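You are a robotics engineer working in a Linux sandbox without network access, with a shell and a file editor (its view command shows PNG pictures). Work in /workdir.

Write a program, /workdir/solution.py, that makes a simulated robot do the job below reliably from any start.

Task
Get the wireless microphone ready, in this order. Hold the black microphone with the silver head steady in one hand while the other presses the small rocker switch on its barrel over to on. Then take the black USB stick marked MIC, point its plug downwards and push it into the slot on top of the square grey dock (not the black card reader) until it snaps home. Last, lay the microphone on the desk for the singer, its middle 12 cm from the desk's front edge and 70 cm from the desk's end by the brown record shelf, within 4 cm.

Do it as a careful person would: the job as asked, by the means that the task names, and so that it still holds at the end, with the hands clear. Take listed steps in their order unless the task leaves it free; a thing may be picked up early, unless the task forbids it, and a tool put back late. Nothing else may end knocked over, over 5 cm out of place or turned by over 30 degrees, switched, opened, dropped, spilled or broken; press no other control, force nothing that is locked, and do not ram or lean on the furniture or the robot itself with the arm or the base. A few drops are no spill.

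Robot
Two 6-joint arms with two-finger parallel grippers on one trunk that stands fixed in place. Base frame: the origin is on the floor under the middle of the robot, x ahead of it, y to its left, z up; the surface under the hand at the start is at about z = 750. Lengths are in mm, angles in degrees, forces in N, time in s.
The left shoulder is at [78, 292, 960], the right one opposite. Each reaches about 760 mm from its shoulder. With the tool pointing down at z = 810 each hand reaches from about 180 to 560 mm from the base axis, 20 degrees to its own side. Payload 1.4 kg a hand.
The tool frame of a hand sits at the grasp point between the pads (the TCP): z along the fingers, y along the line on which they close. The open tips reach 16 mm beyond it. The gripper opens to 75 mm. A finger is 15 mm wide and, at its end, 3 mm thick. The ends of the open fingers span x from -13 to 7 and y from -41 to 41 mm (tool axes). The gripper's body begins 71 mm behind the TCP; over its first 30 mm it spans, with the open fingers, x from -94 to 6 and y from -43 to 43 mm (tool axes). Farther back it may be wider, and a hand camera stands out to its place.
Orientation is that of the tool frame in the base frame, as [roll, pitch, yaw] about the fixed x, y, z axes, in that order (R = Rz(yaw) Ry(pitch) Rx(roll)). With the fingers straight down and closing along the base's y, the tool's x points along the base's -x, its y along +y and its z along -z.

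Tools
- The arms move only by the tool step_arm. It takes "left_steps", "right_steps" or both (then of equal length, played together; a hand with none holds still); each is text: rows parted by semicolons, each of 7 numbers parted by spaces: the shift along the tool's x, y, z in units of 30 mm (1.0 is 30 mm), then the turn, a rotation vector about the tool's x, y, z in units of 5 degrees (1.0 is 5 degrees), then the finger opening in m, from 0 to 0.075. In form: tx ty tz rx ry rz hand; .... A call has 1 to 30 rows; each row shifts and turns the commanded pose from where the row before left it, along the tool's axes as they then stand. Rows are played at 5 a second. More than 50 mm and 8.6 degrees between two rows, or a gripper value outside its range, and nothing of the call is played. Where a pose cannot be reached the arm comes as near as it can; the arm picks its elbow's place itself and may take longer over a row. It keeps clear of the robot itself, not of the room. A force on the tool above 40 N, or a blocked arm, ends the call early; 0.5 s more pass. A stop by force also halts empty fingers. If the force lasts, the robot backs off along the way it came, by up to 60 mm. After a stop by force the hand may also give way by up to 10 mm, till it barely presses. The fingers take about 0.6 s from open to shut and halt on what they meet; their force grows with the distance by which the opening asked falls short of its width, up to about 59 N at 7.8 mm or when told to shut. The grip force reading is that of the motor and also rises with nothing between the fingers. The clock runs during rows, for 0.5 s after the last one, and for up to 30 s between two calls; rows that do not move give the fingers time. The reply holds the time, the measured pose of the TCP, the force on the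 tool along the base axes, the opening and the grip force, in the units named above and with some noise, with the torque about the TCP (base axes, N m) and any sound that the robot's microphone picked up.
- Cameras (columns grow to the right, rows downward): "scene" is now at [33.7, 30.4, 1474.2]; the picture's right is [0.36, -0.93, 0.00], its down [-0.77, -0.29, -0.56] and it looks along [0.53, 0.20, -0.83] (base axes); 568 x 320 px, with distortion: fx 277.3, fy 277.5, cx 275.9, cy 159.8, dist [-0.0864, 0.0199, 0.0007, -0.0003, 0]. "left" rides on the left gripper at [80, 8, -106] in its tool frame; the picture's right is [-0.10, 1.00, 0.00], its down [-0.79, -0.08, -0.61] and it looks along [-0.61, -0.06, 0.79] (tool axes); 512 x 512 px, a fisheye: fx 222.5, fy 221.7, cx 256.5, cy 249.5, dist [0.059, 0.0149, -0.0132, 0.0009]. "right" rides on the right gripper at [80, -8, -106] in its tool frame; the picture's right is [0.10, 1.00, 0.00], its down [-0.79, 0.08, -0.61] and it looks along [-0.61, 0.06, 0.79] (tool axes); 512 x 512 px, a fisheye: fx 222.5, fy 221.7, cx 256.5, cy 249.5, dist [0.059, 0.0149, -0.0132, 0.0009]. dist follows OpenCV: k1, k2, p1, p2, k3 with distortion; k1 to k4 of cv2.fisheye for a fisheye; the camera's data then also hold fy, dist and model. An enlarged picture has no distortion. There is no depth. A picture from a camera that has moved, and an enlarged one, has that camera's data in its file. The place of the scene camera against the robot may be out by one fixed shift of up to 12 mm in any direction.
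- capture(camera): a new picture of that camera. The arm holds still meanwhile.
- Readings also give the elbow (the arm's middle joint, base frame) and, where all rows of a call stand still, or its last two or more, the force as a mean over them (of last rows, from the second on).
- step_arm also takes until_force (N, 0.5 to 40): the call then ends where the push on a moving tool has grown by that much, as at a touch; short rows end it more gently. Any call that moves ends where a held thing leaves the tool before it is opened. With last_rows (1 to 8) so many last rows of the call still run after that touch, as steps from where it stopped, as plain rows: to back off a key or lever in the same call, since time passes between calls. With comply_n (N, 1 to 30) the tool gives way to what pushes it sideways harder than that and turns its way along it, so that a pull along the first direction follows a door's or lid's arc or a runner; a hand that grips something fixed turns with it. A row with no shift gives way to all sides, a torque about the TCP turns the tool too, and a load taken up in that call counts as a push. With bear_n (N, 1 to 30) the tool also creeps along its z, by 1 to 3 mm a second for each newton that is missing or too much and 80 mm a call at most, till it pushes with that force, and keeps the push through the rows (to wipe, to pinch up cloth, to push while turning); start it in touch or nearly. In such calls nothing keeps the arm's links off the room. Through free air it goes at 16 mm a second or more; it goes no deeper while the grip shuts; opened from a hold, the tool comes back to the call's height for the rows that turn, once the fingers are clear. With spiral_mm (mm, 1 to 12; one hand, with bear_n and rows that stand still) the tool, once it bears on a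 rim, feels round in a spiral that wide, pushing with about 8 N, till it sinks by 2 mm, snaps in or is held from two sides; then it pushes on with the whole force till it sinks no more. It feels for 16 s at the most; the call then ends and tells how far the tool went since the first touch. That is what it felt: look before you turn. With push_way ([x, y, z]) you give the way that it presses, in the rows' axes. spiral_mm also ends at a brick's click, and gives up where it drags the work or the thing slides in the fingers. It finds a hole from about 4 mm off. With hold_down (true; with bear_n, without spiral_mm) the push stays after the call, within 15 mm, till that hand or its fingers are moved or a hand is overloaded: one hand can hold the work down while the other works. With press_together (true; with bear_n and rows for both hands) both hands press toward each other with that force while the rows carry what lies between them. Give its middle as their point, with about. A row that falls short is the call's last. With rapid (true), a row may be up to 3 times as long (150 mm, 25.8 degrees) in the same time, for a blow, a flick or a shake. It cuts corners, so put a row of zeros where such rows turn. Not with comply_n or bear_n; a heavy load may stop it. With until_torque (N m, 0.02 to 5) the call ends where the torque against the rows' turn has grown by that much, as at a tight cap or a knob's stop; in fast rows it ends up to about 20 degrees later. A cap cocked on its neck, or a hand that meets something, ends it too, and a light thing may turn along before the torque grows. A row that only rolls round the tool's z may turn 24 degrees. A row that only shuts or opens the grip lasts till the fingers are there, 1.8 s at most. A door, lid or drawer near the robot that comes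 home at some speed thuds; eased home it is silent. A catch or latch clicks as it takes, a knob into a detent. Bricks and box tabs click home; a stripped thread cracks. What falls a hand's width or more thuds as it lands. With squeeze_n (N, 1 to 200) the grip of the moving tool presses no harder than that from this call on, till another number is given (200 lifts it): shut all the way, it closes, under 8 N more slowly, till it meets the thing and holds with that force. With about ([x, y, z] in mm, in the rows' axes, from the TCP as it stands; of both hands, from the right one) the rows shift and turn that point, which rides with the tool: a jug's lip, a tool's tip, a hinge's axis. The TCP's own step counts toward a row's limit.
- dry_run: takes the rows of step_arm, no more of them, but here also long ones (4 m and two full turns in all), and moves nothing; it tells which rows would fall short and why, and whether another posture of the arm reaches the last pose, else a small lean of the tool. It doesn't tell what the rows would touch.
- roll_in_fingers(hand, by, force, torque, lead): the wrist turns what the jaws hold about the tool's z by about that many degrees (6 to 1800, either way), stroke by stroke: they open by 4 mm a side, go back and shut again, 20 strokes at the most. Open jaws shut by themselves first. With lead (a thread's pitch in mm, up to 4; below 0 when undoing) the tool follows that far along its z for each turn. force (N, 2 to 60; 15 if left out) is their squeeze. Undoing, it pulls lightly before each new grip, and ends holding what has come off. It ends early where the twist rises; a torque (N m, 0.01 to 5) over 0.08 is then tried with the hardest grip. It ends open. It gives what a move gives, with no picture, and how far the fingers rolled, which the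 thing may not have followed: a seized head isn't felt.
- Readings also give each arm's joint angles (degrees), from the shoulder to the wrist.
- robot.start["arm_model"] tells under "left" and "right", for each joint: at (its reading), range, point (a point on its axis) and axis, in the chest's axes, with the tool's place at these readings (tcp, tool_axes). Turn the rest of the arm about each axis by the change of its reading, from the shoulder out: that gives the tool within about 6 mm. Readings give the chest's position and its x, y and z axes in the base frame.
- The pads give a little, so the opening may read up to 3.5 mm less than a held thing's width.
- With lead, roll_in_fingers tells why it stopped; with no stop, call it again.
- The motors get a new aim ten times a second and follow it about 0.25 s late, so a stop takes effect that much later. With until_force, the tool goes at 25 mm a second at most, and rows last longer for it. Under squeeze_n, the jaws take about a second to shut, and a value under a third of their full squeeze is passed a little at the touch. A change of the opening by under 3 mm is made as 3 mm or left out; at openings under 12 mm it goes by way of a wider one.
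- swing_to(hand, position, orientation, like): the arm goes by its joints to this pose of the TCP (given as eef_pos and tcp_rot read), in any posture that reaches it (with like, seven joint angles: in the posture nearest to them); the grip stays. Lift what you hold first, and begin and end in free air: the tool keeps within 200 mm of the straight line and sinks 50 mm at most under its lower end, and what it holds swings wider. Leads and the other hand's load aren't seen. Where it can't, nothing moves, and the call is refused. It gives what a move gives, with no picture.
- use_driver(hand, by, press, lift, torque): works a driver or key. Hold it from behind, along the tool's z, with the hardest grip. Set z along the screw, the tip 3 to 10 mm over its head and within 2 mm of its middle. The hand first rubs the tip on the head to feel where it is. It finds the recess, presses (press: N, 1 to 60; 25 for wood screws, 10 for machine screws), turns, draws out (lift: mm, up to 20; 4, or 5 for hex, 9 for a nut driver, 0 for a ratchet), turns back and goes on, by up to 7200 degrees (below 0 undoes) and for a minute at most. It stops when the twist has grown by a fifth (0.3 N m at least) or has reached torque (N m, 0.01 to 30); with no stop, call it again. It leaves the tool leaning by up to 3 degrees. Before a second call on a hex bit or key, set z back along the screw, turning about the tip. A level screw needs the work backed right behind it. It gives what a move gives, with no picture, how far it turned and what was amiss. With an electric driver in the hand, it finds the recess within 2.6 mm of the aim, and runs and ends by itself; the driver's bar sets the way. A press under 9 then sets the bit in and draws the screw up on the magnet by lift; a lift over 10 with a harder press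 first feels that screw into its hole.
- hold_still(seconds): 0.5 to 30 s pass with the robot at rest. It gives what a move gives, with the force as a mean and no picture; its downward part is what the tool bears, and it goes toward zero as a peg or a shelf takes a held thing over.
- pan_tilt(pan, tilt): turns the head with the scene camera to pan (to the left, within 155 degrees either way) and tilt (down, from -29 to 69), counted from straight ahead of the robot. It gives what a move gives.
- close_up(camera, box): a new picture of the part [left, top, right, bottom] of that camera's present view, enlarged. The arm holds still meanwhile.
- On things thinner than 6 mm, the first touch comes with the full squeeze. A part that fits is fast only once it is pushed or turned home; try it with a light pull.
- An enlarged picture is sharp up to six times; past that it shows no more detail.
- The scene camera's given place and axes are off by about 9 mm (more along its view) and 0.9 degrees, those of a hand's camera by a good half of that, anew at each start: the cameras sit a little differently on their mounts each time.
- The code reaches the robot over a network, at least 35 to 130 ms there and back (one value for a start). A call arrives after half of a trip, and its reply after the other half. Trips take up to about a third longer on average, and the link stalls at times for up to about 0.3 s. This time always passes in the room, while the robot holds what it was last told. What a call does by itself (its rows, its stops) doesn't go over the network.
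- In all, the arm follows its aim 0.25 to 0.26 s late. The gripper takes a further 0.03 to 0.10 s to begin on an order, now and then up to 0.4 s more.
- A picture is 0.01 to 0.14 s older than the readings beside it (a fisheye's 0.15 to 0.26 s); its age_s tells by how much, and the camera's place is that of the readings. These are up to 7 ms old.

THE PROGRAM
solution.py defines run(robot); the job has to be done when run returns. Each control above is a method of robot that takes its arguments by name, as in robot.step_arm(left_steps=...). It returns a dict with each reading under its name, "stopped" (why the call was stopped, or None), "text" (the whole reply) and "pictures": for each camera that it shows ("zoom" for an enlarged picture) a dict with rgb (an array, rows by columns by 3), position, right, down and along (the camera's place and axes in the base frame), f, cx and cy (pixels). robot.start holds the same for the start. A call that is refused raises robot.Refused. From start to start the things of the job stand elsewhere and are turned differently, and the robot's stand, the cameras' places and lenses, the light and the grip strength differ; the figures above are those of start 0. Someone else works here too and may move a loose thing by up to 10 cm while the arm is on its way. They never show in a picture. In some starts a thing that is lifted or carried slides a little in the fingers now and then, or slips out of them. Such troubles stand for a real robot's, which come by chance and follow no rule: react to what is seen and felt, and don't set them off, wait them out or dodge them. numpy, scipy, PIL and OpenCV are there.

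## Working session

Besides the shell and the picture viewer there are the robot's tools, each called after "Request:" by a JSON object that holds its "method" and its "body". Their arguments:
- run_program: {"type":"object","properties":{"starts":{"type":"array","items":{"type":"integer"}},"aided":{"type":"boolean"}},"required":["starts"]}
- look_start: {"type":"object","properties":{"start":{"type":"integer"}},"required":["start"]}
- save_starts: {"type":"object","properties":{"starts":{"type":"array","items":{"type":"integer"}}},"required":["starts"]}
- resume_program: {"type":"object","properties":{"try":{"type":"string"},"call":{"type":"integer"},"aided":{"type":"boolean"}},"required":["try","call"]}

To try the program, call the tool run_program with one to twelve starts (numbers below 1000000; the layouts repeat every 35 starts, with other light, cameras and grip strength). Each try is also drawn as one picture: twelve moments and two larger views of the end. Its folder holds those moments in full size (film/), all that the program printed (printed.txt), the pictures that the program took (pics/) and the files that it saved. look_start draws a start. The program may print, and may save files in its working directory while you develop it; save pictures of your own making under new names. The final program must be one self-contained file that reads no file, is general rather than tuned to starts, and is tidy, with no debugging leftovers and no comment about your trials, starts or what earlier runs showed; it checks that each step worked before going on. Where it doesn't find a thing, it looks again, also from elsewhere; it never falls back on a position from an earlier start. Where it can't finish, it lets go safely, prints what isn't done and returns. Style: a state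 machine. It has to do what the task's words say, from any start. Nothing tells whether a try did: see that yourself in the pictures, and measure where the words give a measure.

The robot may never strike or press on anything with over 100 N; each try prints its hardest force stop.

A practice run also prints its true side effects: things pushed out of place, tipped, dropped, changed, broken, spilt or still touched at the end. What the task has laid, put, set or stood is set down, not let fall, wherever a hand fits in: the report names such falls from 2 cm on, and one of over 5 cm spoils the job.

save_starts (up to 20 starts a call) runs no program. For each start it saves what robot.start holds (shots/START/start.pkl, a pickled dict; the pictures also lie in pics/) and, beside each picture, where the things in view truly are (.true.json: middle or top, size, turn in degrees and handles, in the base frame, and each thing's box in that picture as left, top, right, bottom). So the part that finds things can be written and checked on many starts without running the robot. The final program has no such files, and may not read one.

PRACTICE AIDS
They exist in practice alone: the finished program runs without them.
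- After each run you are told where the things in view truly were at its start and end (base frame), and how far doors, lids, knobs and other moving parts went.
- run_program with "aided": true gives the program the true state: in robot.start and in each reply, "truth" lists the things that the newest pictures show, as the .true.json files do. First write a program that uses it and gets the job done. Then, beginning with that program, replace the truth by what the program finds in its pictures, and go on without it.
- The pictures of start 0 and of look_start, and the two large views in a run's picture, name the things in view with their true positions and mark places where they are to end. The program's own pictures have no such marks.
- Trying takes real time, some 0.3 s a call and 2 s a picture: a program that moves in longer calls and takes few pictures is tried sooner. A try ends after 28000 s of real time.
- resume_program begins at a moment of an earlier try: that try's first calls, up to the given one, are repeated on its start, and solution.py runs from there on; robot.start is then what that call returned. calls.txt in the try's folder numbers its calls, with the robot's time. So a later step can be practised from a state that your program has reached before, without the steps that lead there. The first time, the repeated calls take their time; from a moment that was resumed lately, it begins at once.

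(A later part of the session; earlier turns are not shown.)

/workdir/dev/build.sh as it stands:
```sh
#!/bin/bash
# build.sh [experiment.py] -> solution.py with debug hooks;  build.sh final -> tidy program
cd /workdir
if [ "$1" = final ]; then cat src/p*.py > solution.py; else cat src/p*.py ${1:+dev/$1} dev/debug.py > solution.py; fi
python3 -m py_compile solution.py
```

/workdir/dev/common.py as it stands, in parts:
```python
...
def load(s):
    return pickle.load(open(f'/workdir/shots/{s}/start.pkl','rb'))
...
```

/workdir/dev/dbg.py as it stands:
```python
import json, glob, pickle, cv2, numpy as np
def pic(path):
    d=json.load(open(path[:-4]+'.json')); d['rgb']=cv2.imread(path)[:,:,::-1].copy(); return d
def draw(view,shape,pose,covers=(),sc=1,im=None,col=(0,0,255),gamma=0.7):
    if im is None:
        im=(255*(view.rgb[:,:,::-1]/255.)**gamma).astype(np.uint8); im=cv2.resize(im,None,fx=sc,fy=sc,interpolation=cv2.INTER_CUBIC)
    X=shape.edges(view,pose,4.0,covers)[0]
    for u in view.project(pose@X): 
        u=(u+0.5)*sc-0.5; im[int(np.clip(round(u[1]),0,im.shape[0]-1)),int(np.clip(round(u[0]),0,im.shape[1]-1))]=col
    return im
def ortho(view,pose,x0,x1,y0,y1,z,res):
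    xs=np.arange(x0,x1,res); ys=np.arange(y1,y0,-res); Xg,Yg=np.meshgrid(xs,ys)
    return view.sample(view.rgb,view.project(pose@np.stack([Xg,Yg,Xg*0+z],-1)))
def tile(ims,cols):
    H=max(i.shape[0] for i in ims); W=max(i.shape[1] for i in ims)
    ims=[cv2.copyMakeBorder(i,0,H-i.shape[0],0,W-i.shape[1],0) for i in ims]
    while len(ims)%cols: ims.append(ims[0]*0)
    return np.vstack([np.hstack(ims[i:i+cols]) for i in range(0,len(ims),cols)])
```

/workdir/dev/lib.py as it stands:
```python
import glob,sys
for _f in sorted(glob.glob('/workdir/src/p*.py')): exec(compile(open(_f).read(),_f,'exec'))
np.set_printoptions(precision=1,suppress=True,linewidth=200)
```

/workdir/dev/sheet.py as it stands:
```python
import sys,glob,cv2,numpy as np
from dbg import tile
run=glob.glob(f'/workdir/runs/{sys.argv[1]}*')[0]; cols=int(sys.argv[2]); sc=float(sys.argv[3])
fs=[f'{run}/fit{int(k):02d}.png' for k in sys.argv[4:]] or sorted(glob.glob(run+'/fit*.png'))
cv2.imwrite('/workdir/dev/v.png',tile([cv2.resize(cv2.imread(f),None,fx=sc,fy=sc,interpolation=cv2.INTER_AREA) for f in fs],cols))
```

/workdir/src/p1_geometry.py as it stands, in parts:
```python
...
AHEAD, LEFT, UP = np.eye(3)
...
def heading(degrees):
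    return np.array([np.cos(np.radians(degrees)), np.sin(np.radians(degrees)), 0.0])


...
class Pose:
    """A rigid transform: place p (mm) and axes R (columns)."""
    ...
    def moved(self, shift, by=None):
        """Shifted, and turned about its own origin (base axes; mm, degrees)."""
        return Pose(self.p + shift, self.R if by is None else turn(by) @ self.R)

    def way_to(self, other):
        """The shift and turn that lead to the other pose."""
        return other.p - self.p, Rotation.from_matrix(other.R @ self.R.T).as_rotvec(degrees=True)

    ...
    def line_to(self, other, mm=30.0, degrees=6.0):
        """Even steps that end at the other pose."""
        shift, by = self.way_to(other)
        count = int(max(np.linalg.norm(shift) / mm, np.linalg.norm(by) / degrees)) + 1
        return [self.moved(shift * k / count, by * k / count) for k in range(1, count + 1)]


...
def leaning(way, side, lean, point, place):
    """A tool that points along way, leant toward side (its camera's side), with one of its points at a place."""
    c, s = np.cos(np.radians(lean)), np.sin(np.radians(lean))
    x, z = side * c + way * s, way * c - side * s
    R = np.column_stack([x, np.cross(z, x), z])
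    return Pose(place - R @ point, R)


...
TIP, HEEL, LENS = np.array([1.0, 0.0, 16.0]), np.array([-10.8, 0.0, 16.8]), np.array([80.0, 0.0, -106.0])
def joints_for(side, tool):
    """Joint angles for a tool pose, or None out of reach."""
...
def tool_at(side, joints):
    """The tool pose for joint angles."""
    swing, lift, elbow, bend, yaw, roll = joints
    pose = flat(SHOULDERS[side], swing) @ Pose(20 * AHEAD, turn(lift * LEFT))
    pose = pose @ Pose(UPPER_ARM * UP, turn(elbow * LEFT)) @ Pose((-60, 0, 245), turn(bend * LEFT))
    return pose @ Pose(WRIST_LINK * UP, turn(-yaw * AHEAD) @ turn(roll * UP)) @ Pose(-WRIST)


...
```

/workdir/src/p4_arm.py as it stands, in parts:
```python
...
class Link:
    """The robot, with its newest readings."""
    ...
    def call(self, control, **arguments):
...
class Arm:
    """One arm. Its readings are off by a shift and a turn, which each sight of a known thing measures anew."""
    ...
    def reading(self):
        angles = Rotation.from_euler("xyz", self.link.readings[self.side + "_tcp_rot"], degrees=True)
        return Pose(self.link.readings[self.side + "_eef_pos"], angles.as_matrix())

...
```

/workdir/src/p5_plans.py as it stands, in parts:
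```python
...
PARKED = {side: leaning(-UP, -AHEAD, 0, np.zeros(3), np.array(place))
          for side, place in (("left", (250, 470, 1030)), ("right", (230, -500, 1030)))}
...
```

```bash
cd /workdir/dev; sed -n '8,60p' ../runs/011_start0/log.txt | cut -c1-150; python3 sheet.py 011 5 0.7
```

```text
22.4 l n2  [540.5, 165.3, 844.8] [179.8, 39.5, 110.2] F[-8.0, 1.5, -0.1] o56.0/0.0 
   fit 1 other 0.55 [2.5 1.1 2.3] [ 0.  -0.2  0. ]
   fit 2 mic 0.75 [ 4.8 18.2  0.3] [ 2.1  0.7 -1.8]
27.4 l n4  [546.8, 175.0, 808.7] [-179.9, 37.7, 108.4] F[-5.2, -0.4, -0.2] o56.0/0.1 
28.3 l n2  [548.8, 181.7, 808.2] [179.5, 37.3, 108.5] F[-1.6, -0.5, 1.9] o56.0/0.0 
   fit 3 mic 0.53 [-2.6  0.8 -0.4] [ 0.3  0.1 -0.3]
31.8 l n5  [542.6, 183.5, 772.9] [-179.6, 36.4, 109.1] F[0.3, -0.6, 2.0] o56.0/0.2 
32.7 l n2  [545.5, 183.7, 773.0] [179.3, 36.7, 108.1] F[-0.7, 0.4, 0.9] o56.0/0.1 
34.5 l n5  [543.9, 184.0, 770.3] [179.6, 36.5, 107.8] F[-1.1, -0.3, 1.0] o31.9/59.0 
36.4 l n4  [542.6, 183.9, 771.6] [-179.9, 36.3, 108.1] F[1.5, -0.7, -3.5] o31.9/58.5 
37.5 l n3  [536.1, 187.0, 774.6] [-178.2, 35.1, 109.3] F[4.2, -0.1, -4.9] o31.9/58.6 
38.7 l n3  [541.6, 187.2, 784.2] [-180.0, 35.4, 108.4] F[0.3, -0.7, -4.2] o31.9/58.6 
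41.5 l n11  [507.1, 162.7, 788.7] [119.6, 21.3, 78.4] F[0.8, 0.8, 1.3] o31.9/58.8 
42.4 l n2  [507.0, 161.1, 788.5] [118.9, 20.8, 78.1] F[1.3, 0.9, 1.6] o31.9/59.5 
43.4 l n2  [506.6, 161.0, 788.0] [118.2, 20.4, 77.4] F[-1.1, 1.1, 4.3] o31.9/58.6 
   fit 4 mic 0.44 [ 0.2  2.7 -4.1] [ 0.8  0.2 -1.2]
50.5 r n23  [515.1, 86.3, 889.8] [-178.8, 37.5, -103.2] F[-6.7, -3.6, -0.7] o40.0/0.1 
51.4 r n2  [515.3, 88.4, 880.0] [-179.7, 37.9, -103.7] F[-3.2, -0.8, 0.4] o40.0/0.0 
   fit 6 other 0.64 [-5.6 -4.2  1.3] [-0.  -0.1 -0. ]
56.4 r n5 {'squeeze_n': 15} [514.7, 89.2, 875.0] [179.5, 38.0, -104.1] F[-2.5, -2.0, -1.1] o0.0/33.4 
   fit 7 mic 0.42 [-4.6 24.3  5.2] [ 2.4  0.5 -4.4]
   fit 8 rocker 0.40 [-5.5 -5.5 -5.6] [ 10.9 -27.6   2.7]
61.1 r n3  [504.2, 98.0, 838.3] [177.6, 38.7, -109.8] F[6.4, 4.5, 0.6] o0.0/33.3 
62.0 r n2  [504.3, 100.0, 846.5] [178.5, 40.0, -109.6] F[3.7, 2.6, -1.9] o0.0/34.5 
   fit 9 rocker 0.36 [3.8 2.9 4. ] [-7.5  9.9 -0.9]
64.3 r n2  [522.2, 114.8, 862.9] [-180.0, 41.4, -108.5] F[-10.0, -8.0, -1.2] o0.0/33.8 
65.5 r n3  [517.0, 112.1, 844.0] [178.7, 39.8, -109.2] F[0.4, 0.0, 1.7] o0.0/34.0 
   fit 10 rocker 0.35 [1.4 2.5 3.3] [ 0.5  6.6 -0.6]
67.8 r n2  [510.8, 107.5, 823.4] [177.5, 38.5, -110.0] F[-5.9, -5.2, 0.8] o0.0/33.6 
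68.8 r n2  [514.7, 110.5, 832.5] [178.2, 39.6, -109.5] F[12.9, 8.9, -0.4] o0.0/34.3 
69.8 r n2  [514.0, 110.6, 831.8] [178.1, 39.5, -109.5] F[3.1, 2.2, -1.7] o0.0/34.0 
70.8 r n2  [514.0, 110.6, 831.7] [178.1, 39.5, -109.5] F[0.8, 0.4, -1.4] o0.0/34.2 
71.8 r n2  [514.0, 110.6, 831.7] [178.1, 39.5, -109.5] F[2.7, 0.3, -0.3] o0.0/33.9 
72.8 r n2  [514.8, 111.5, 831.8] [178.3, 39.7, -109.4] F[-0.7, -0.5, -1.0] o0.0/33.9 
73.8 r n2  [515.0, 111.0, 830.2] [178.4, 39.8, -109.4] F[5.1, 2.3, 0.0] o0.0/33.9 
74.9 r n2  [514.2, 110.6, 826.7] [178.2, 39.6, -109.5] F[2.0, 1.5, -0.1] o0.0/33.9 
75.9 r n2  [514.9, 110.8, 826.6] [178.4, 39.8, -109.4] F[3.5, 2.9, 0.3] o0.0/33.9 
77.0 r n2  [514.8, 110.3, 823.9] [178.4, 39.8, -109.4] F[4.2, 2.4, 0.3] o0.0/34.1 
78.0 r n2  [515.0, 110.6, 823.4] [178.4, 39.9, -109.4] F[3.1, 2.1, -0.5] o0.0/33.5 
79.0 r n2  [514.6, 110.5, 821.1] [178.5, 39.9, -109.4] F[4.2, 3.0, 0.0] o0.0/33.8 
80.3 r n3  [513.5, 109.5, 844.1] [177.8, 39.1, -109.8] F[-4.9, -3.3, -2.6] o0.0/33.5 
81.2 r n2  [515.5, 111.1, 865.2] [179.1, 40.4, -108.8] F[6.1, 4.0, -0.2] o0.0/34.2 
82.2 r n2  [515.4, 110.7, 867.0] [179.0, 40.3, -108.8] F[0.3, 0.2, 1.0] o0.0/33.9 
   fit 11 rocker 0.45 [-5.5 -5.8 -5.9] [ 10.  -28.4   2.8]
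84.5 r n2  [511.1, 106.8, 869.6] [178.0, 39.2, -109.5] F[-2.2, -1.7, -2.1] o0.0/34.0 
85.4 r n2  [511.4, 109.1, 888.0] [178.5, 39.9, -109.2] F[-1.7, -1.4, -2.4] o0.0/33.8 
86.4 r n2  [509.5, 109.0, 882.7] [178.2, 39.7, -109.8] F[6.0, 5.0, 0.2] o0.0/33.8 
   fit 12 rocker 0.45 [-6.6 -4.3 -4.3] [ 10.1 -28.2   2.9]
   fit 13 mic 0.44 [-1.7  4.9  2.5] [-1.4 -0.5 -0.6]
94.9 r n23  [238.7, -472.5, 1033.8] [178.5, 2.0, 176.6] F[2.1, -0.7, 2.1] o0.0/34.3 ['right hand out of reach, approached as far as the arm can: row 2
95.6 r n2  [230.3, -472.0, 1032.7] [178.8, 1.1, 176.1] F[1.1, 0.9, -1.1] o0.0/34.2 ['right hand out of reach, approached as far as the arm can: row 1 
96.4 r n2  [229.0, -472.2, 1033.1] [178.8, 1.1, 175.9] F[3.5, -1.5, 2.2] o0.0/33.8 ['right hand out of reach, approached as far as the arm can: row 1 
97.2 r n2  [226.6, -472.2, 1033.2] [179.2, 0.8, 175.6] F[3.1, -1.7, 1.5] o0.0/33.8 ['right hand out of reach, approached as far as the arm can: row 1 
```

View /workdir/dev/v.png

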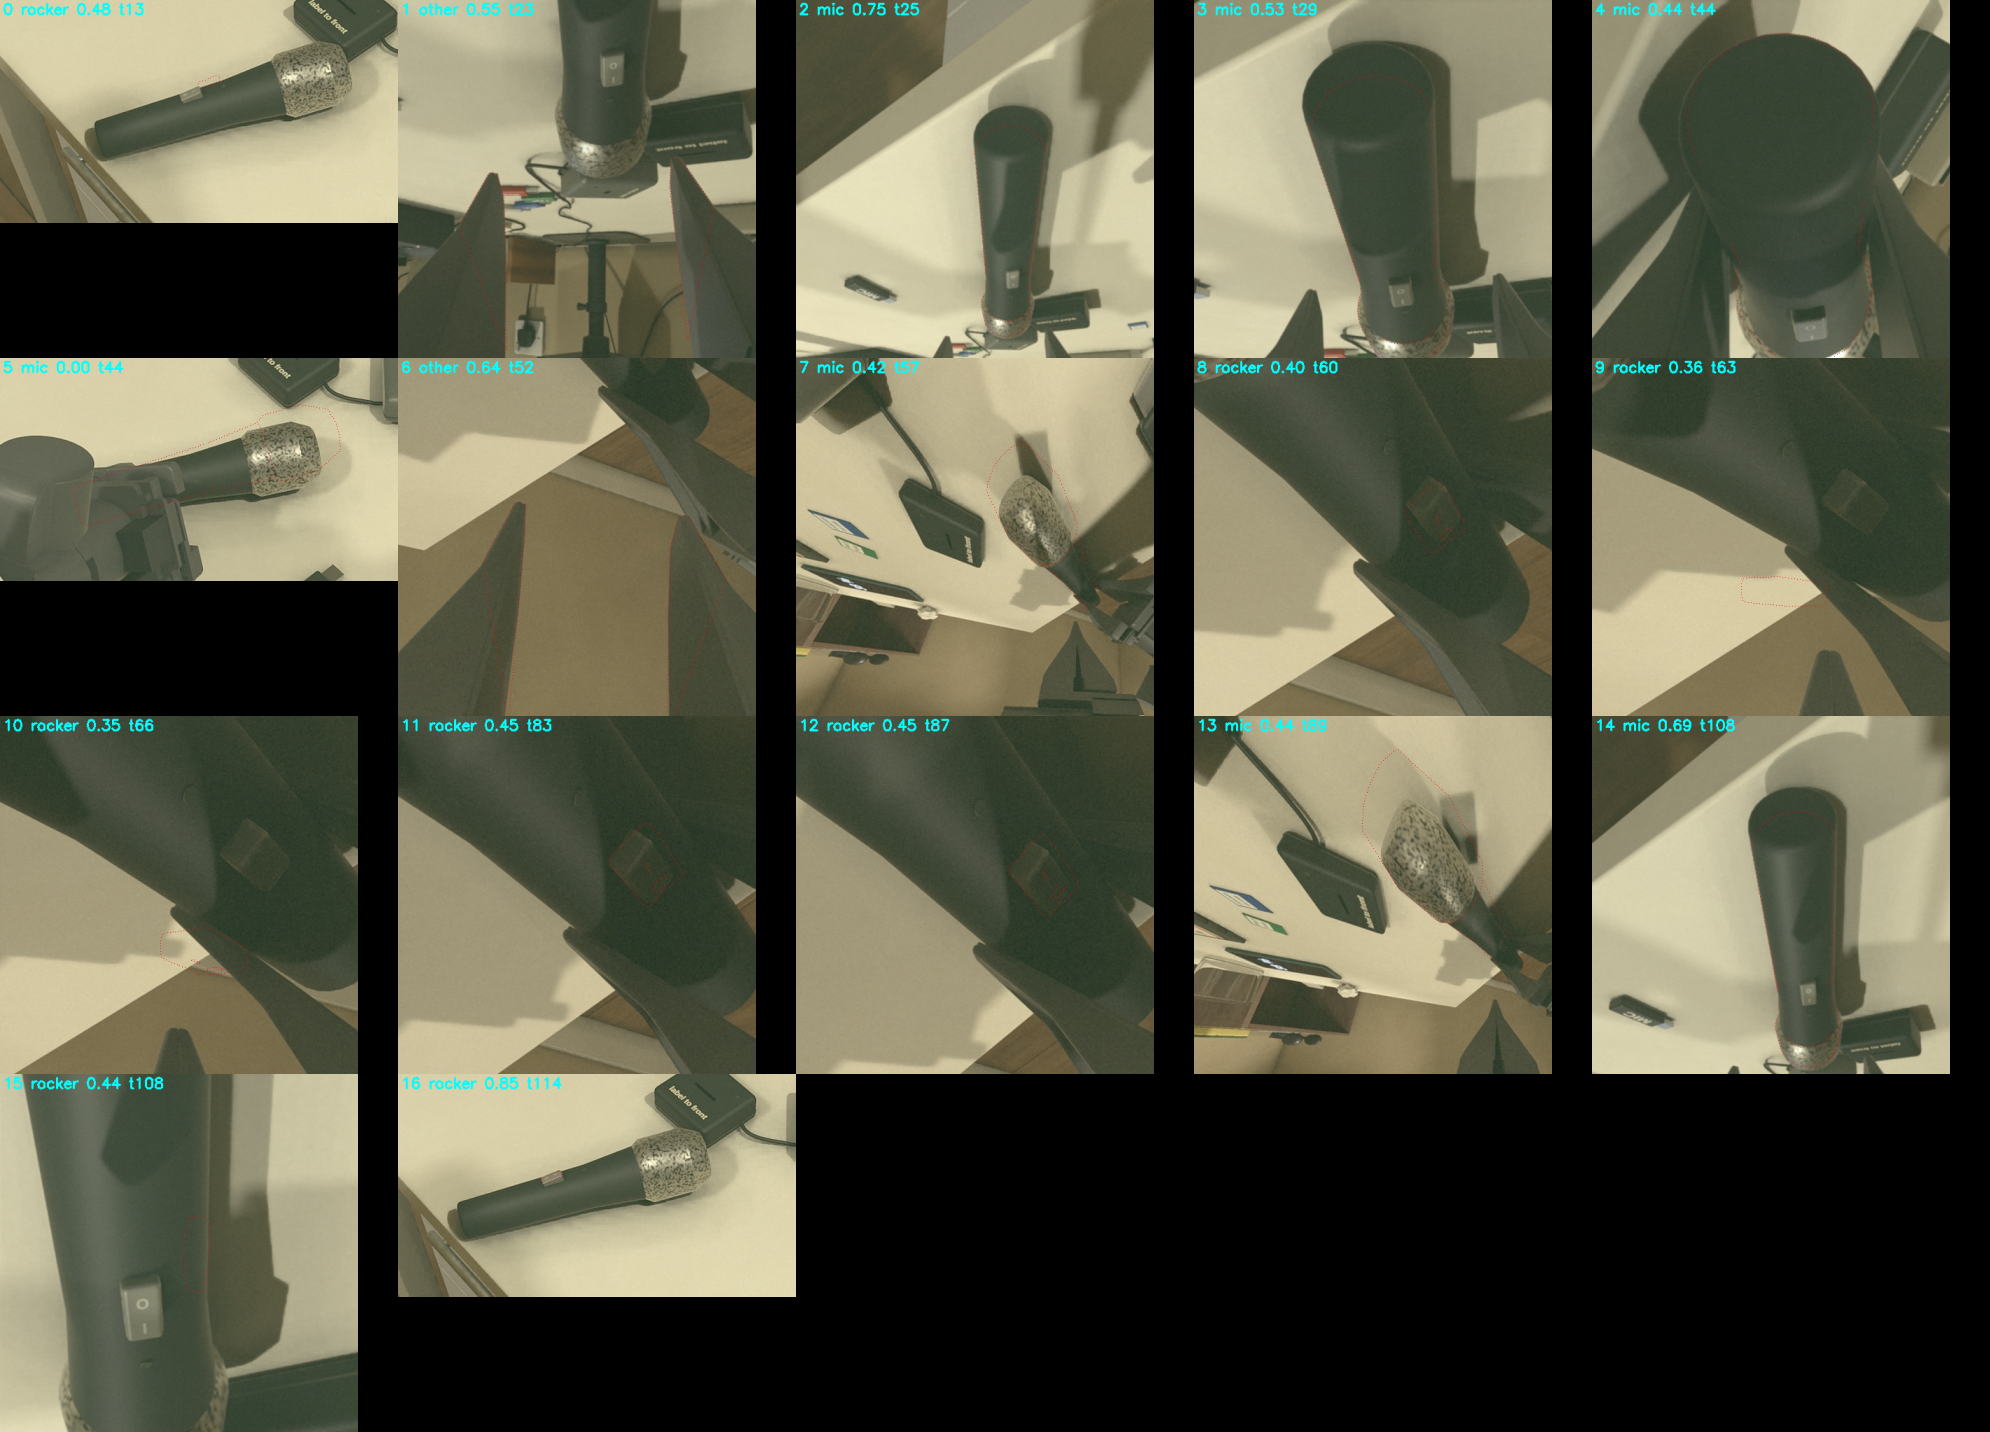

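```bash
cd /workdir/dev; cat > e6.py <<'E'

def run(robot):
    link=Link(robot); L,R=Arm(link,'left'),Arm(link,'right'); out=[]
    cmd=[R.reading]
    def go(poses,**kw):
        rows=[]
        for p in poses:
            s,b=cmd[0].way_to(p); rows.append(' '.join(f'{v:.5f}' for v in (*(s@cmd[0].R/30),*(b@cmd[0].R/5),0.03))); cmd[0]=p
        return link.call('step_arm',right_steps=';'.join(rows),**kw)
    def err(): s,b=cmd[0].way_to(R.reading); return np.concatenate([s,b])
    go(cmd[0].line_to(cmd[0].moved((0,0,60))))
    P=leaning(-UP,heading(-160),40,TIP,np.array([600,-80,860.]))
    go(cmd[0].line_to(P,40,8)); out.append(('travel',err()))
    for k in range(3): link.call('hold_still',seconds=0.5); out.append(('hold',err()))
    for k in range(2): go([P]*2); out.append(('still rows',err()))
    for name,d in (('down',-UP),('side',LEFT),('fwd',AHEAD)):
        for size,step in ((30,30),(30,6),(8,8),(8,2),(2,2)):
            for sgn in (1,-1):
                goal=cmd[0].moved(d*size*sgn); go(cmd[0].line_to(goal,step*1.01)); a=err(); link.call('hold_still',seconds=1.0); out.append((f'{name} {size*sgn} by {step}',np.concatenate([a[:3],err()])))
    rng=np.random.default_rng(0); q=joints_for('right',P)
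    for amp,n in ((1.0,8),(0.5,8),(1.0,16)):
        for k in range(3):
            go(cmd[0].line_to(P.moved(rng.normal(0,15,3)))); go(cmd[0].line_to(P)); a=err()
            go([tool_at('right',q+amp*(1-i/n)*(1 if i%4<2 else -1)*np.array([1,1,-1,2,2,2])) for i in range(n)]+[P]); out.append((f'dither {amp} {n}',np.concatenate([a[:3],err()])))
    with open('resp.txt','w') as f:
        for t,e in out: f.write(f'{t:18s}{e}\n')
E
./build.sh e6.py
```

```text
(no output)
```

Request:
{"method": "run_program", "body": {"starts": [0], "aided": true}}

```text
start 0: the program ran to its end; ended at 127 s after 94 calls; force stops 0; side effects: none; picture: runs/012_start0/film.png
truly, at the start (base frame, mm): wireless microphone middle [557.0, 137.0, 772.0], turned -135.0 degrees; microphone switch middle [552.0, 159.0, 787.0], turned to -10.0 degrees (shut -10.0, open 10.0); usb dock middle [638.0, -63.0, 766.0], turned 92.0 degrees; desk front top [173.0, -315.0, 750.0], turned -135.0 degrees; pitch wheel middle [417.0, -368.0, 790.0], turned to -0.0 degrees (shut -40.0, open 40.0); modulation wheel middle [396.0, -389.0, 790.0], turned to -0.0 degrees (shut 0.0, open 80.0); volume slider middle [374.0, -412.0, 813.0], slid to 22.0 (shut 0.0, open 44.0); octave down button middle [461.0, -409.0, 807.0], slid to -0.0 (shut 0.0, open 2.0); octave up button middle [440.0, -431.0, 807.0], slid to -0.0 (shut 0.0, open 2.0); first octave c key middle [358.0, -442.0, 799.0], turned to -0.0 degrees (shut 0.0, open 3.0); midi keyboard power switch middle [418.0, -454.0, 808.0], turned to 10.0 degrees (shut -10.0, open 10.0); first octave d key middle [341.0, -462.0, 799.0], turned to -0.0 degrees (shut 0.0, open 3.0); first octave c sharp key middle [373.0,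 -473.0, 804.0], turned to -0.0 degrees (shut 0.0, open 3.0); first octave e key middle [322.0, -480.0, 799.0], turned to -0.0 degrees (shut 0.0, open 3.0); first octave d sharp key middle [353.0, -494.0, 804.0], turned to -0.0 degrees (shut 0.0, open 3.0); first octave f key middle [307.0, -493.0, 799.0], turned to -0.0 degrees (shut 0.0, open 3.0)
truly, at the end (base frame, mm): wireless microphone middle [557.0, 137.0, 772.0], turned -135.0 degrees; microphone switch middle [552.0, 159.0, 787.0], turned to -10.0 degrees (shut -10.0, open 10.0); usb dock middle [638.0, -63.0, 766.0], turned 92.0 degrees; desk front top [173.0, -315.0, 750.0], turned -135.0 degrees; reader cord middle [622.0, -37.0, 755.0]; usb stick middle [580.0, -204.0, 754.0], turned -65.0 degrees; card reader middle [658.0, 50.0, 763.0], turned -136.0 degrees; usb stick middle [620.0, -224.0, 754.0], turned -57.0 degrees; microphone receiver middle [445.0, 21.0, 754.0], turned -135.0 degrees; usb stick middle [617.0, -270.0, 754.0], turned -35.0 degrees; usb stick middle [597.0, -316.0, 754.0], turned -73.0 degrees; memory card middle [811.0, 25.0, 751.0], turned -125.0 degrees; tape eject key middle [854.0, -212.0, 792.0], slid to -0.0 (shut 0.0, open 2.0); tape stop key middle [874.0, -192.0, 792.0], slid to -0.0 (shut 0.0, open 2.0); memory card middle [852.0, 51.0, 751.0], turned -150.0 degrees; tape forward key middle [894.0, -173.0, 792.0], slid to -0.0 (shut 0.0, open 2.0)
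truly, parts that move: microphone switch turns from -10 (shut) to 10 (open) degrees: -10 at the start, -10 to -10 on the way, -10 at the end; pitch wheel turns from -40 (shut) to 40 (open) degrees: -0 at the start, -0 to -0 on the way, -0 at the end; modulation wheel turns from 0 (shut) to 80 (open) degrees: -0 at the start, -0 to -0 on the way, -0 at the end; volume slider slides from 0 (shut) to 44 (open) mm: 22 at the start, 22 to 22 on the way, 22 at the end; octave down button slides from 0 (shut) to 2 (open) mm: -0 at the start, -0 to -0 on the way, -0 at the end; octave up button slides from 0 (shut) to 2 (open) mm: -0 at the start, -0 to -0 on the way, -0 at the end; first octave c key turns from 0 (shut) to 3 (open) degrees: -0 at the start, -0 to -0 on the way, -0 at the end; midi keyboard power switch turns from -10 (shut) to 10 (open) degrees: 10 at the start, 10 to 10 on the way, 10 at the end
```

```bash
cd /workdir; cat runs/012_start0/resp.txt
```

```text
travel            [-3.6 -3.   3.6  0.5  0.3 -0.3]
hold              [-3.4 -3.1  3.6  0.5  0.3 -0.3]
hold              [-3.3 -3.   3.7  0.5  0.3 -0.3]
hold              [-3.3 -3.   3.7  0.5  0.3 -0.3]
still rows        [-3.3 -2.9  3.7  0.5  0.3 -0.3]
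still rows        [-3.2 -2.9  3.7  0.5  0.3 -0.3]
down 30 by 30     [ 0.7 -0.2  9.  -0.2 -0.4  7.4  0.7 -0.5 -0.3]
down -30 by 30    [ -2.6  -1.4 -12.1  -1.6  -0.9 -10.4   0.1   1.   -0.2]
down 30 by 6      [ 2.   0.5  8.7  1.8  0.7  8.5  0.7 -0.6 -0.2]
down -30 by 6     [ -2.8  -1.2 -13.   -2.8  -1.2 -12.9   0.    1.1  -0.2]
down 8 by 8       [-1.  -0.6 -4.2 -1.1 -0.6 -4.1  0.2  0.6 -0.2]
down -8 by 8      [ -3.7  -1.5 -12.9  -3.6  -1.4 -12.7  -0.1   1.2  -0.2]
down 8 by 2       [-1.4 -0.3 -4.  -1.5 -0.3 -4.2  0.2  0.7 -0.2]
down -8 by 2      [ -3.   -0.8 -12.3  -2.9  -0.8 -12.2  -0.    1.   -0.1]
down 2 by 2       [ -2.8  -0.8 -10.2  -2.8  -0.7 -10.   -0.    1.   -0.1]
down -2 by 2      [ -2.5  -1.1 -11.4  -2.4  -1.  -11.2  -0.    1.   -0.1]
side 30 by 30     [ 2.4  0.4 10.5  1.7  1.1  9.   0.8 -1.2  0.3]
side -30 by 30    [ -2.9   1.2 -12.8  -2.9   0.9 -12.9  -0.5   1.4  -0.2]
side 30 by 6      [ 1.8 -1.5  5.   1.8 -1.3  5.1  0.6 -0.9  0.2]
side -30 by 6     [-1.7  1.7 -7.6 -2.6  1.4 -8.5 -0.3  0.9 -0.3]
side 8 by 8       [-3.5 -4.  -8.7 -3.4 -3.9 -8.5 -0.3  0.8 -0. ]
side -8 by 8      [-2.4  1.7 -8.2 -2.4  1.6 -8.3 -0.3  0.8 -0.2]
side 8 by 2       [-2.  -2.7 -6.2 -2.  -2.5 -6.  -0.2  0.5  0.1]
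side -8 by 2      [-2.3  1.5 -7.  -2.3  1.3 -7.  -0.2  0.7 -0.1]
side 2 by 2       [-2.8  0.1 -7.  -2.7 -0.1 -7.1 -0.2  0.7 -0.1]
side -2 by 2      [-2.3  0.9 -7.  -2.3  0.9 -6.9 -0.2  0.7 -0.2]
fwd 30 by 30      [-1.   1.2 11.5 -1.3  1.2  8.2  0.5 -0.9 -0.3]
fwd -30 by 30     [ -2.4  -4.7 -10.5  -2.6  -4.6 -10.7  -0.5   1.4  -0.2]
fwd 30 by 6       [-0.9  1.3  5.5 -0.8  1.3  5.6  0.4 -0.6 -0.3]
fwd -30 by 6      [-0.7 -2.6 -8.1 -0.8 -2.6 -8.4 -0.3  1.   0.1]
fwd 8 by 8        [-0.6 -0.1  4.2 -0.5 -0.1  4.3  0.3 -0.4  0. ]
fwd -8 by 8       [-1.  -2.4 -9.  -1.1 -2.3 -9.2 -0.3  1.   0.1]
fwd 8 by 2        [-0.3  0.1  3.8 -0.2  0.1  3.8  0.3 -0.5 -0.1]
fwd -8 by 2       [-0.2 -1.7 -7.1 -0.9 -1.7 -7.8 -0.2  0.9  0.1]
fwd 2 by 2        [-2.7 -1.7 -8.1 -2.6 -1.7 -7.6 -0.2  0.9  0.1]
fwd -2 by 2       [-0.7 -1.4 -7.7 -0.8 -1.4 -7.8 -0.2  0.8  0.1]
dither 1.0 8      [-1.1 -1.3 -6.4 -1.9 -0.  -5.7 -0.4  0.5  0. ]
dither 1.0 8      [-1.4 -2.9 -3.6 -1.8 -0.  -2.4 -0.4  0.3  0. ]
dither 1.0 8      [ -2.8   1.1 -11.9  -0.5   0.3  -0.5   0.    0.   -0.1]
dither 0.5 8      [ 1.7  0.6  7.7 -1.6  1.3  0.8  0.   0.   0. ]
dither 0.5 8      [-2.2  3.3  4.6 -2.   2.1  2.2 -0.   0.1  0.1]
dither 0.5 8      [ 0.   1.7  8.  -1.4  0.2  1.4 -0.1 -0.  -0.1]
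dither 1.0 16     [ -4.2   2.5 -12.   -2.4   1.4  -0.9  -0.2   0.3   0. ]
dither 1.0 16     [ -1.8  -2.9 -13.1  -2.5   0.8  -6.3  -0.4   0.5   0.1]
dither 1.0 16     [ -0.9   0.9 -10.4  -0.6   1.8   1.5  -0.   -0.1  -0.1]
```

```bash
cd /workdir/dev; cat > e6.py <<'E'

def run(robot):
    link=Link(robot); L,R=Arm(link,'left'),Arm(link,'right'); out=[]
    for A,P,D in ((R,leaning(-UP,heading(-160),40,TIP,np.array([600,-80,860.])),leaning(-UP,heading(-150),35,TIP,np.array([500,-130,770.]))),
                  (L,leaning(-UP,heading(110),45,TIP,np.array([480,200,860.])),None)):
        cmd=[A.reading]; h=A.side
        def go(poses,tag,**kw):
            rows=[]
            for p in poses:
                s,b=cmd[0].way_to(p); rows.append(' '.join(f'{v:.5f}' for v in (*(s@cmd[0].R/30),*(b@cmd[0].R/5),0.0))); cmd[0]=p
            r=link.call('step_arm',**{h+'_steps':';'.join(rows)},**kw); r2=link.call('hold_still',seconds=1.5)
            out.append((h,tag,cmd[0].p,cmd[0].R,A.reading.p,A.reading.R,{k:v for k,v in r2.items() if k.startswith(h)},r['stopped']))
        go(cmd[0].line_to(cmd[0].moved((-20,0,60 if h=='right' else 0))),'lift')
        go(cmd[0].line_to(P,40,8),'travel'); q=joints_for(h,P)
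        for k,sg in enumerate((1,-1,1,-1)):
            amp=np.array([2.5,2.5,-2.5,4,4,4])*(1 if k<2 else np.array([1,-1,-1,-1,1,-1]))
            go(cmd[0].line_to(tool_at(h,q+sg*amp),8,1.5),f'all{k}')
        for k in range(6):
            q1=joints_for(h,cmd[0]); go([tool_at(h,q1+0.1*np.sign(amp)*(1 if k<3 else 6))],f'back{k}')
        if D is not None:
            go(cmd[0].line_to(D.moved(40*UP),30,8),'over'); go(cmd[0].line_to(D,10),'near')
            for k in range(7): go(cmd[0].line_to(cmd[0].moved(-12*UP),4),f'press{k}')
            go(cmd[0].line_to(D.moved(60*UP),10),'up')
            r=link.call('swing_to',hand=h,position=[300,-450,980],orientation=[180,0,180]); r2=link.call('hold_still',seconds=1.5)
            out.append((h,'swing',np.array([300,-450,980.]),PARKED[h].R,A.reading.p,A.reading.R,{k:v for k,v in r2.items() if k.startswith(h)},r['stopped']))
    pickle.dump(out,open('resp.pkl','wb'))
E
./build.sh e6.py; cat > t4.py <<'E'
from lib import *
import pickle,sys
np.set_printoptions(precision=2,suppress=True,linewidth=200)
def jac(h,q):
    P=tool_at(h,q); return np.array([np.concatenate(P.way_to(tool_at(h,q+0.01*d)))/0.01 for d in np.eye(6)])
out=pickle.load(open(f'../runs/{sys.argv[1]}/resp.pkl','rb')); print(list(out[0][6]))
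U=[];Tq=[]
for h,tag,cp,cR,p,R,r,st in out:
    qc,q=joints_for(h,Pose(cp,cR)),joints_for(h,Pose(p,R)); J=jac(h,q)
    F=np.array(r.get(h+'_mean force',r[h+'_ft_force'])); M=np.array(r[h+'_moment'])
    tau=-(J[:,:3]@F/1000*180/np.pi+J[:,3:]@M)
    U.append(qc-q);Tq.append(tau); print(h[0],f'{tag:7s}',qc-q,tau,np.round(F,1),np.round(p,1) if tag[0]=='p' else '',st or '')
U=np.array(U);Tq=np.array(Tq)
for h in ('right','left'):
    k=np.array([o[0]==h and o[1]!='swing' for o in out]); print([np.round(np.polyfit(np.radians(U[k,j]),Tq[k,j],1),2) for j in range(6)])
E
```

```text
(no output)
```

Request:
{"method": "run_program", "body": {"starts": [0], "aided": true}}

```text
start 0: the program ran to its end; ended at 125 s after 70 calls; force stops 1, the hardest at 40 N; side effects: none; picture: runs/013_start0/film.png
truly, at the start (base frame, mm): wireless microphone middle [557.0, 137.0, 772.0], turned -135.0 degrees; microphone switch middle [552.0, 159.0, 787.0], turned to -10.0 degrees (shut -10.0, open 10.0); usb dock middle [638.0, -63.0, 766.0], turned 92.0 degrees; desk front top [173.0, -315.0, 750.0], turned -135.0 degrees; pitch wheel middle [417.0, -368.0, 790.0], turned to -0.0 degrees (shut -40.0, open 40.0); modulation wheel middle [396.0, -389.0, 790.0], turned to -0.0 degrees (shut 0.0, open 80.0); volume slider middle [374.0, -412.0, 813.0], slid to 22.0 (shut 0.0, open 44.0); octave down button middle [461.0, -409.0, 807.0], slid to -0.0 (shut 0.0, open 2.0); octave up button middle [440.0, -431.0, 807.0], slid to -0.0 (shut 0.0, open 2.0); first octave c key middle [358.0, -442.0, 799.0], turned to -0.0 degrees (shut 0.0, open 3.0); midi keyboard power switch middle [418.0, -454.0, 808.0], turned to 10.0 degrees (shut -10.0, open 10.0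); first octave d key middle [341.0, -462.0, 799.0], turned to -0.0 degrees (shut 0.0, open 3.0); first octave c sharp key middle [373.0, -473.0, 804.0], turned to -0.0 degrees (shut 0.0, open 3.0); first octave e key middle [322.0, -480.0, 799.0], turned to -0.0 degrees (shut 0.0, open 3.0); first octave d sharp key middle [353.0, -494.0, 804.0], turned to -0.0 degrees (shut 0.0, open 3.0); first octave f key middle [307.0, -493.0, 799.0], turned to -0.0 degrees (shut 0.0, open 3.0)
truly, at the end (base frame, mm): wireless microphone middle [557.0, 137.0, 772.0], turned -135.0 degrees; usb dock middle [638.0, -63.0, 766.0], turned 92.0 degrees; desk front top [173.0, -315.0, 750.0], turned -135.0 degrees; first octave e key middle [322.0, -480.0, 799.0], turned to -0.0 degrees (shut 0.0, open 3.0); first octave f key middle [307.0, -493.0, 799.0], turned to -0.0 degrees (shut 0.0, open 3.0); first octave d key middle [341.0, -462.0, 799.0], turned to -0.0 degrees (shut 0.0, open 3.0); volume slider middle [374.0, -412.0, 813.0], slid to 22.0 (shut 0.0, open 44.0); first octave d sharp key middle [353.0, -494.0, 804.0], turned to -0.0 degrees (shut 0.0, open 3.0); first octave g key middle [291.0, -512.0, 799.0], turned to -0.0 degrees (shut 0.0, open 3.0); first octave c key middle [358.0, -442.0, 799.0], turned to -0.0 degrees (shut 0.0, open 3.0); first octave f sharp key middle [324.0, -524.0, 804.0], turned to -0.0 degrees (shut 0.0, open 3.0); first octave c sharp key middle [373.0, -473.0, 804.0], turned to -0.0 degrees (shut 0.0, open 3.0); first octave g sharp key middle [305.0, -544.0, 804.0], turned to -0.0 degrees (shut 0.0, open 3.0); first octave a key middle [273.0, -531.0, 799.0], turned to -0.0 degrees (shut 0.0, open 3.0); first octave a sharp key middle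 [286.0, -564.0, 804.0], turned to -0.0 degrees (shut 0.0, open 3.0); first octave b key middle [254.0, -548.0, 799.0], turned to -0.0 degrees (shut 0.0, open 3.0)
truly, parts that move: microphone switch turns from -10 (shut) to 10 (open) degrees: -10 at the start, -10 to -10 on the way, -10 at the end; pitch wheel turns from -40 (shut) to 40 (open) degrees: -0 at the start, -0 to -0 on the way, -0 at the end; modulation wheel turns from 0 (shut) to 80 (open) degrees: -0 at the start, -0 to -0 on the way, -0 at the end; volume slider slides from 0 (shut) to 44 (open) mm: 22 at the start, 22 to 22 on the way, 22 at the end; octave down button slides from 0 (shut) to 2 (open) mm: -0 at the start, -0 to -0 on the way, -0 at the end; octave up button slides from 0 (shut) to 2 (open) mm: -0 at the start, -0 to -0 on the way, -0 at the end; first octave c key turns from 0 (shut) to 3 (open) degrees: -0 at the start, -0 to -0 on the way, -0 at the end; midi keyboard power switch turns from -10 (shut) to 10 (open) degrees: 10 at the start, 10 to 10 on the way, 10 at the end
```

```bash
cd /workdir/dev; python3 t4.py 013_start0
```

```text
['right_eef_pos', 'right_tcp_rot', 'right_ft_force', 'right_mean force', 'right_moment', 'right_opening', 'right_finger_force', 'right_joint angles', 'right_elbow']
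r lift    [-0.12 -0.41 -0.57  0.28  0.   -0.02] [ 0.11 -0.45 -0.06  0.35  0.13  0.06] [ 0.9 -0.5 -1.7]  
r travel  [ 0.24  0.89 -0.59 -0.29 -0.23 -0.2 ] [ 0.28 -0.24 -1.16 -0.98  0.1   0.01] [-4.  -2.1  0.3]  
r all0    [ 0.21  0.87 -0.65  0.44  0.26  0.12] [ 0.23 -0.79 -1.91 -1.43  0.08  0.07] [-5.8 -3.2 -0.4]  
r all1    [-0.17 -1.02  0.44 -0.51 -0.45 -0.29] [-0.43  0.22  1.57  1.26 -0.21 -0.09] [ 6.1  2.9 -0.4]  
r all2    [ 0.13 -0.7  -0.04 -0.37  0.2  -0.15] [ 0.16 -0.56 -0.12  0.08  0.1   0.01] [ 1.2  0.3 -1.1]  
r all3    [-0.11  0.43  0.06 -0.04 -0.65  0.44] [-0.23 -0.49 -1.31 -1.01 -0.06  0.06] [-4.6 -1.3 -0.1]  
r back0   [-0.02  0.26  0.42 -0.33 -0.64  0.33] [-0.06 -0.62 -1.71 -1.34 -0.01  0.06] [-5.9 -2.  -0.1]  
r back1   [ 0.07  0.18  0.63 -0.46 -0.52  0.23] [ 0.04 -0.6  -1.68 -1.29 -0.02  0.07] [-5.8 -2.2 -0.2]  
r back2   [ 0.12  0.1   0.72 -0.57 -0.39  0.09] [ 0.13 -0.15 -0.61 -0.5   0.07  0.03] [-2.2 -1.   0.1]  
r back3   [ 0.28 -0.52  0.97 -0.79  0.07 -0.46] [ 0.35  0.45  0.94  0.69  0.12 -0.01] [3.1 0.5 0.3]  
r back4   [ 0.06 -1.07  1.1  -0.92  0.2  -0.43] [ 0.25  0.01  0.62  0.56  0.09 -0.05] [ 2.8  0.7 -0.5]  
r back5   [ 0.14 -1.44  1.24 -0.95  0.42 -0.47] [ 0.27  0.31  1.53  1.28  0.06 -0.03] [ 6.   1.9 -0.5]  
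r over    [-0.52 -0.83  0.74 -0.85  0.55 -0.5 ] [-0.14 -0.26  0.58  0.47  0.01 -0.02] [ 2.5  1.4 -1.4]  
r near    [-0.41  0.67  0.64 -0.93  0.49 -0.38] [-0.22  0.86  0.45  0.07 -0.05 -0.08] [-0.5  0.5  2.2]  
r press0  [-0.41  0.57  0.58 -0.97  0.57 -0.44] [-0.16  0.65  0.27  0.01 -0.02 -0.04] [-0.6  0.3  1.8] [ 494.  -131.6  777.2] 
r press1  [-0.41  0.4   0.77 -0.99  0.57 -0.44] [-0.23  0.6   0.15 -0.06 -0.13 -0.11] [-0.9  0.3  1.9] [ 494.8 -131.3  764.7] 
r press2  [-0.26  2.01  0.89 -2.56  0.22 -0.41] [-0.14  3.09  0.37 -0.35 -0.09 -0.09] [-5.2 -1.6  9.6] [ 495.4 -131.3  763. ] 
r press3  [-0.27  3.89  0.94 -4.51  0.12 -0.42] [-0.14  5.59  0.46 -0.69 -0.18 -0.1 ] [-10.2  -3.6  17.4] [ 495.3 -131.   762.4] 
r press4  [-0.26  5.8   0.93 -6.42  0.02 -0.41] [-0.    8.32  0.74 -0.98 -0.18 -0.11] [-14.8  -5.6  25.8] [ 495.4 -130.7  761.8] 
r press5  [-0.29  8.31  0.96 -9.79 -0.13 -0.52] [ 0.    1.87  1.    0.24 -0.07 -0.01] [-0.4 -0.2  4.7] [ 492.6 -130.9  763.6] stopped in row 4 (right hand): the force on the tool passed its limit at 40 N (the readings are from after the stop); the commanded pose is now the measured one
r press6  [ -0.22  10.37   0.54 -11.35  -0.19  -0.46] [ 0.03  4.4   1.34 -0.   -0.06  0.01] [-4.5 -1.9 12.4] [ 492.9 -131.3  763. ] 
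r up      [-0.15  3.16  5.37 -9.18 -0.29 -0.39] [ 0.   -1.03 -0.99 -0.38  0.03  0.02] [-0.8 -0.4 -2.2]  
r swing   [-0.08 -0.81 -0.41  0.24  0.28 -0.48] [-0.05 -0.46 -0.3   0.18 -0.09 -0.07] [ 0.4  0.2 -1.9]  
l lift    [-0.28 -0.79  0.47 -0.22  0.03 -0.28] [-0.17  0.14  0.98  0.68 -0.07 -0.01] [ 3.2 -0.8  1.8]  
l travel  [-0.02  0.5  -0.18 -0.14 -0.42  0.03] [ 0.6  -0.27 -1.12 -0.76  0.18  0.19] [-3.5 -0.8  0. ]  
l all0    [ 0.14  0.68 -0.56  0.33  0.36  0.21] [ 0.86 -0.4  -1.42 -0.96  0.37  0.22] [-4.3 -1.5  0. ]  
l all1    [-0.23 -0.9   0.36 -0.8  -0.47 -0.5 ] [-0.82 -0.22  0.76  0.62 -0.43 -0.11] [ 3.6  0.9 -1.1]  
l all2    [ 0.27 -0.43  0.02 -0.13  0.37  0.08] [ 0.17 -0.24  0.03  0.12  0.07 -0.03] [ 0.8 -0.4 -0.8]  
l all3    [-0.19  0.66 -0.72  0.79 -0.44  0.62] [ 0.15 -0.03 -0.75 -0.57  0.02  0.14] [-2.8  0.3  0.6]  
l back0   [-0.11  0.5  -0.47  0.4  -0.38  0.37] [ 0.51 -0.39 -1.33 -0.86  0.09  0.16] [-4.1 -0.2 -0.1]  
l back1   [-0.08  0.28 -0.36  0.37 -0.28  0.13] [ 0.63 -0.31 -1.32 -0.89  0.17  0.19] [-4.3 -0.4  0.1]  
l back2   [ 0.03  0.22 -0.19  0.14 -0.17  0.09] [ 0.51 -0.41 -1.24 -0.77  0.09  0.13] [-3.7 -0.3 -0.3]  
l back3   [ 0.26 -0.26  0.04  0.33  0.37  0.02] [-0.21  0.39  0.92  0.57 -0.04 -0.14] [ 2.4 -0.1  0.4]  
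l back4   [ 0.18 -0.72 -0.13  0.29  0.46 -0.25] [-0.38  0.07  0.93  0.71 -0.1  -0.14] [ 3.3  0.1 -0.6]  
l back5   [ 0.22 -0.82 -0.08  0.17  0.48 -0.03] [-0.44  0.14  1.21  0.85 -0.09 -0.16] [ 4.3  0.2 -0.5]  
[array([38.44,  0.08]), array([29.27,  0.22]), array([ 4.61, -0.04]), array([-0.05, -0.18]), array([ 0.97, -0.01]), array([8.68, 0.02])]
[array([3.5 , 0.12]), array([-13.5 ,  -0.15]), array([129.78,   0.14]), array([-44.66,  -0.01]), array([2.48, 0.02]), array([18.14,  0.02])]
```

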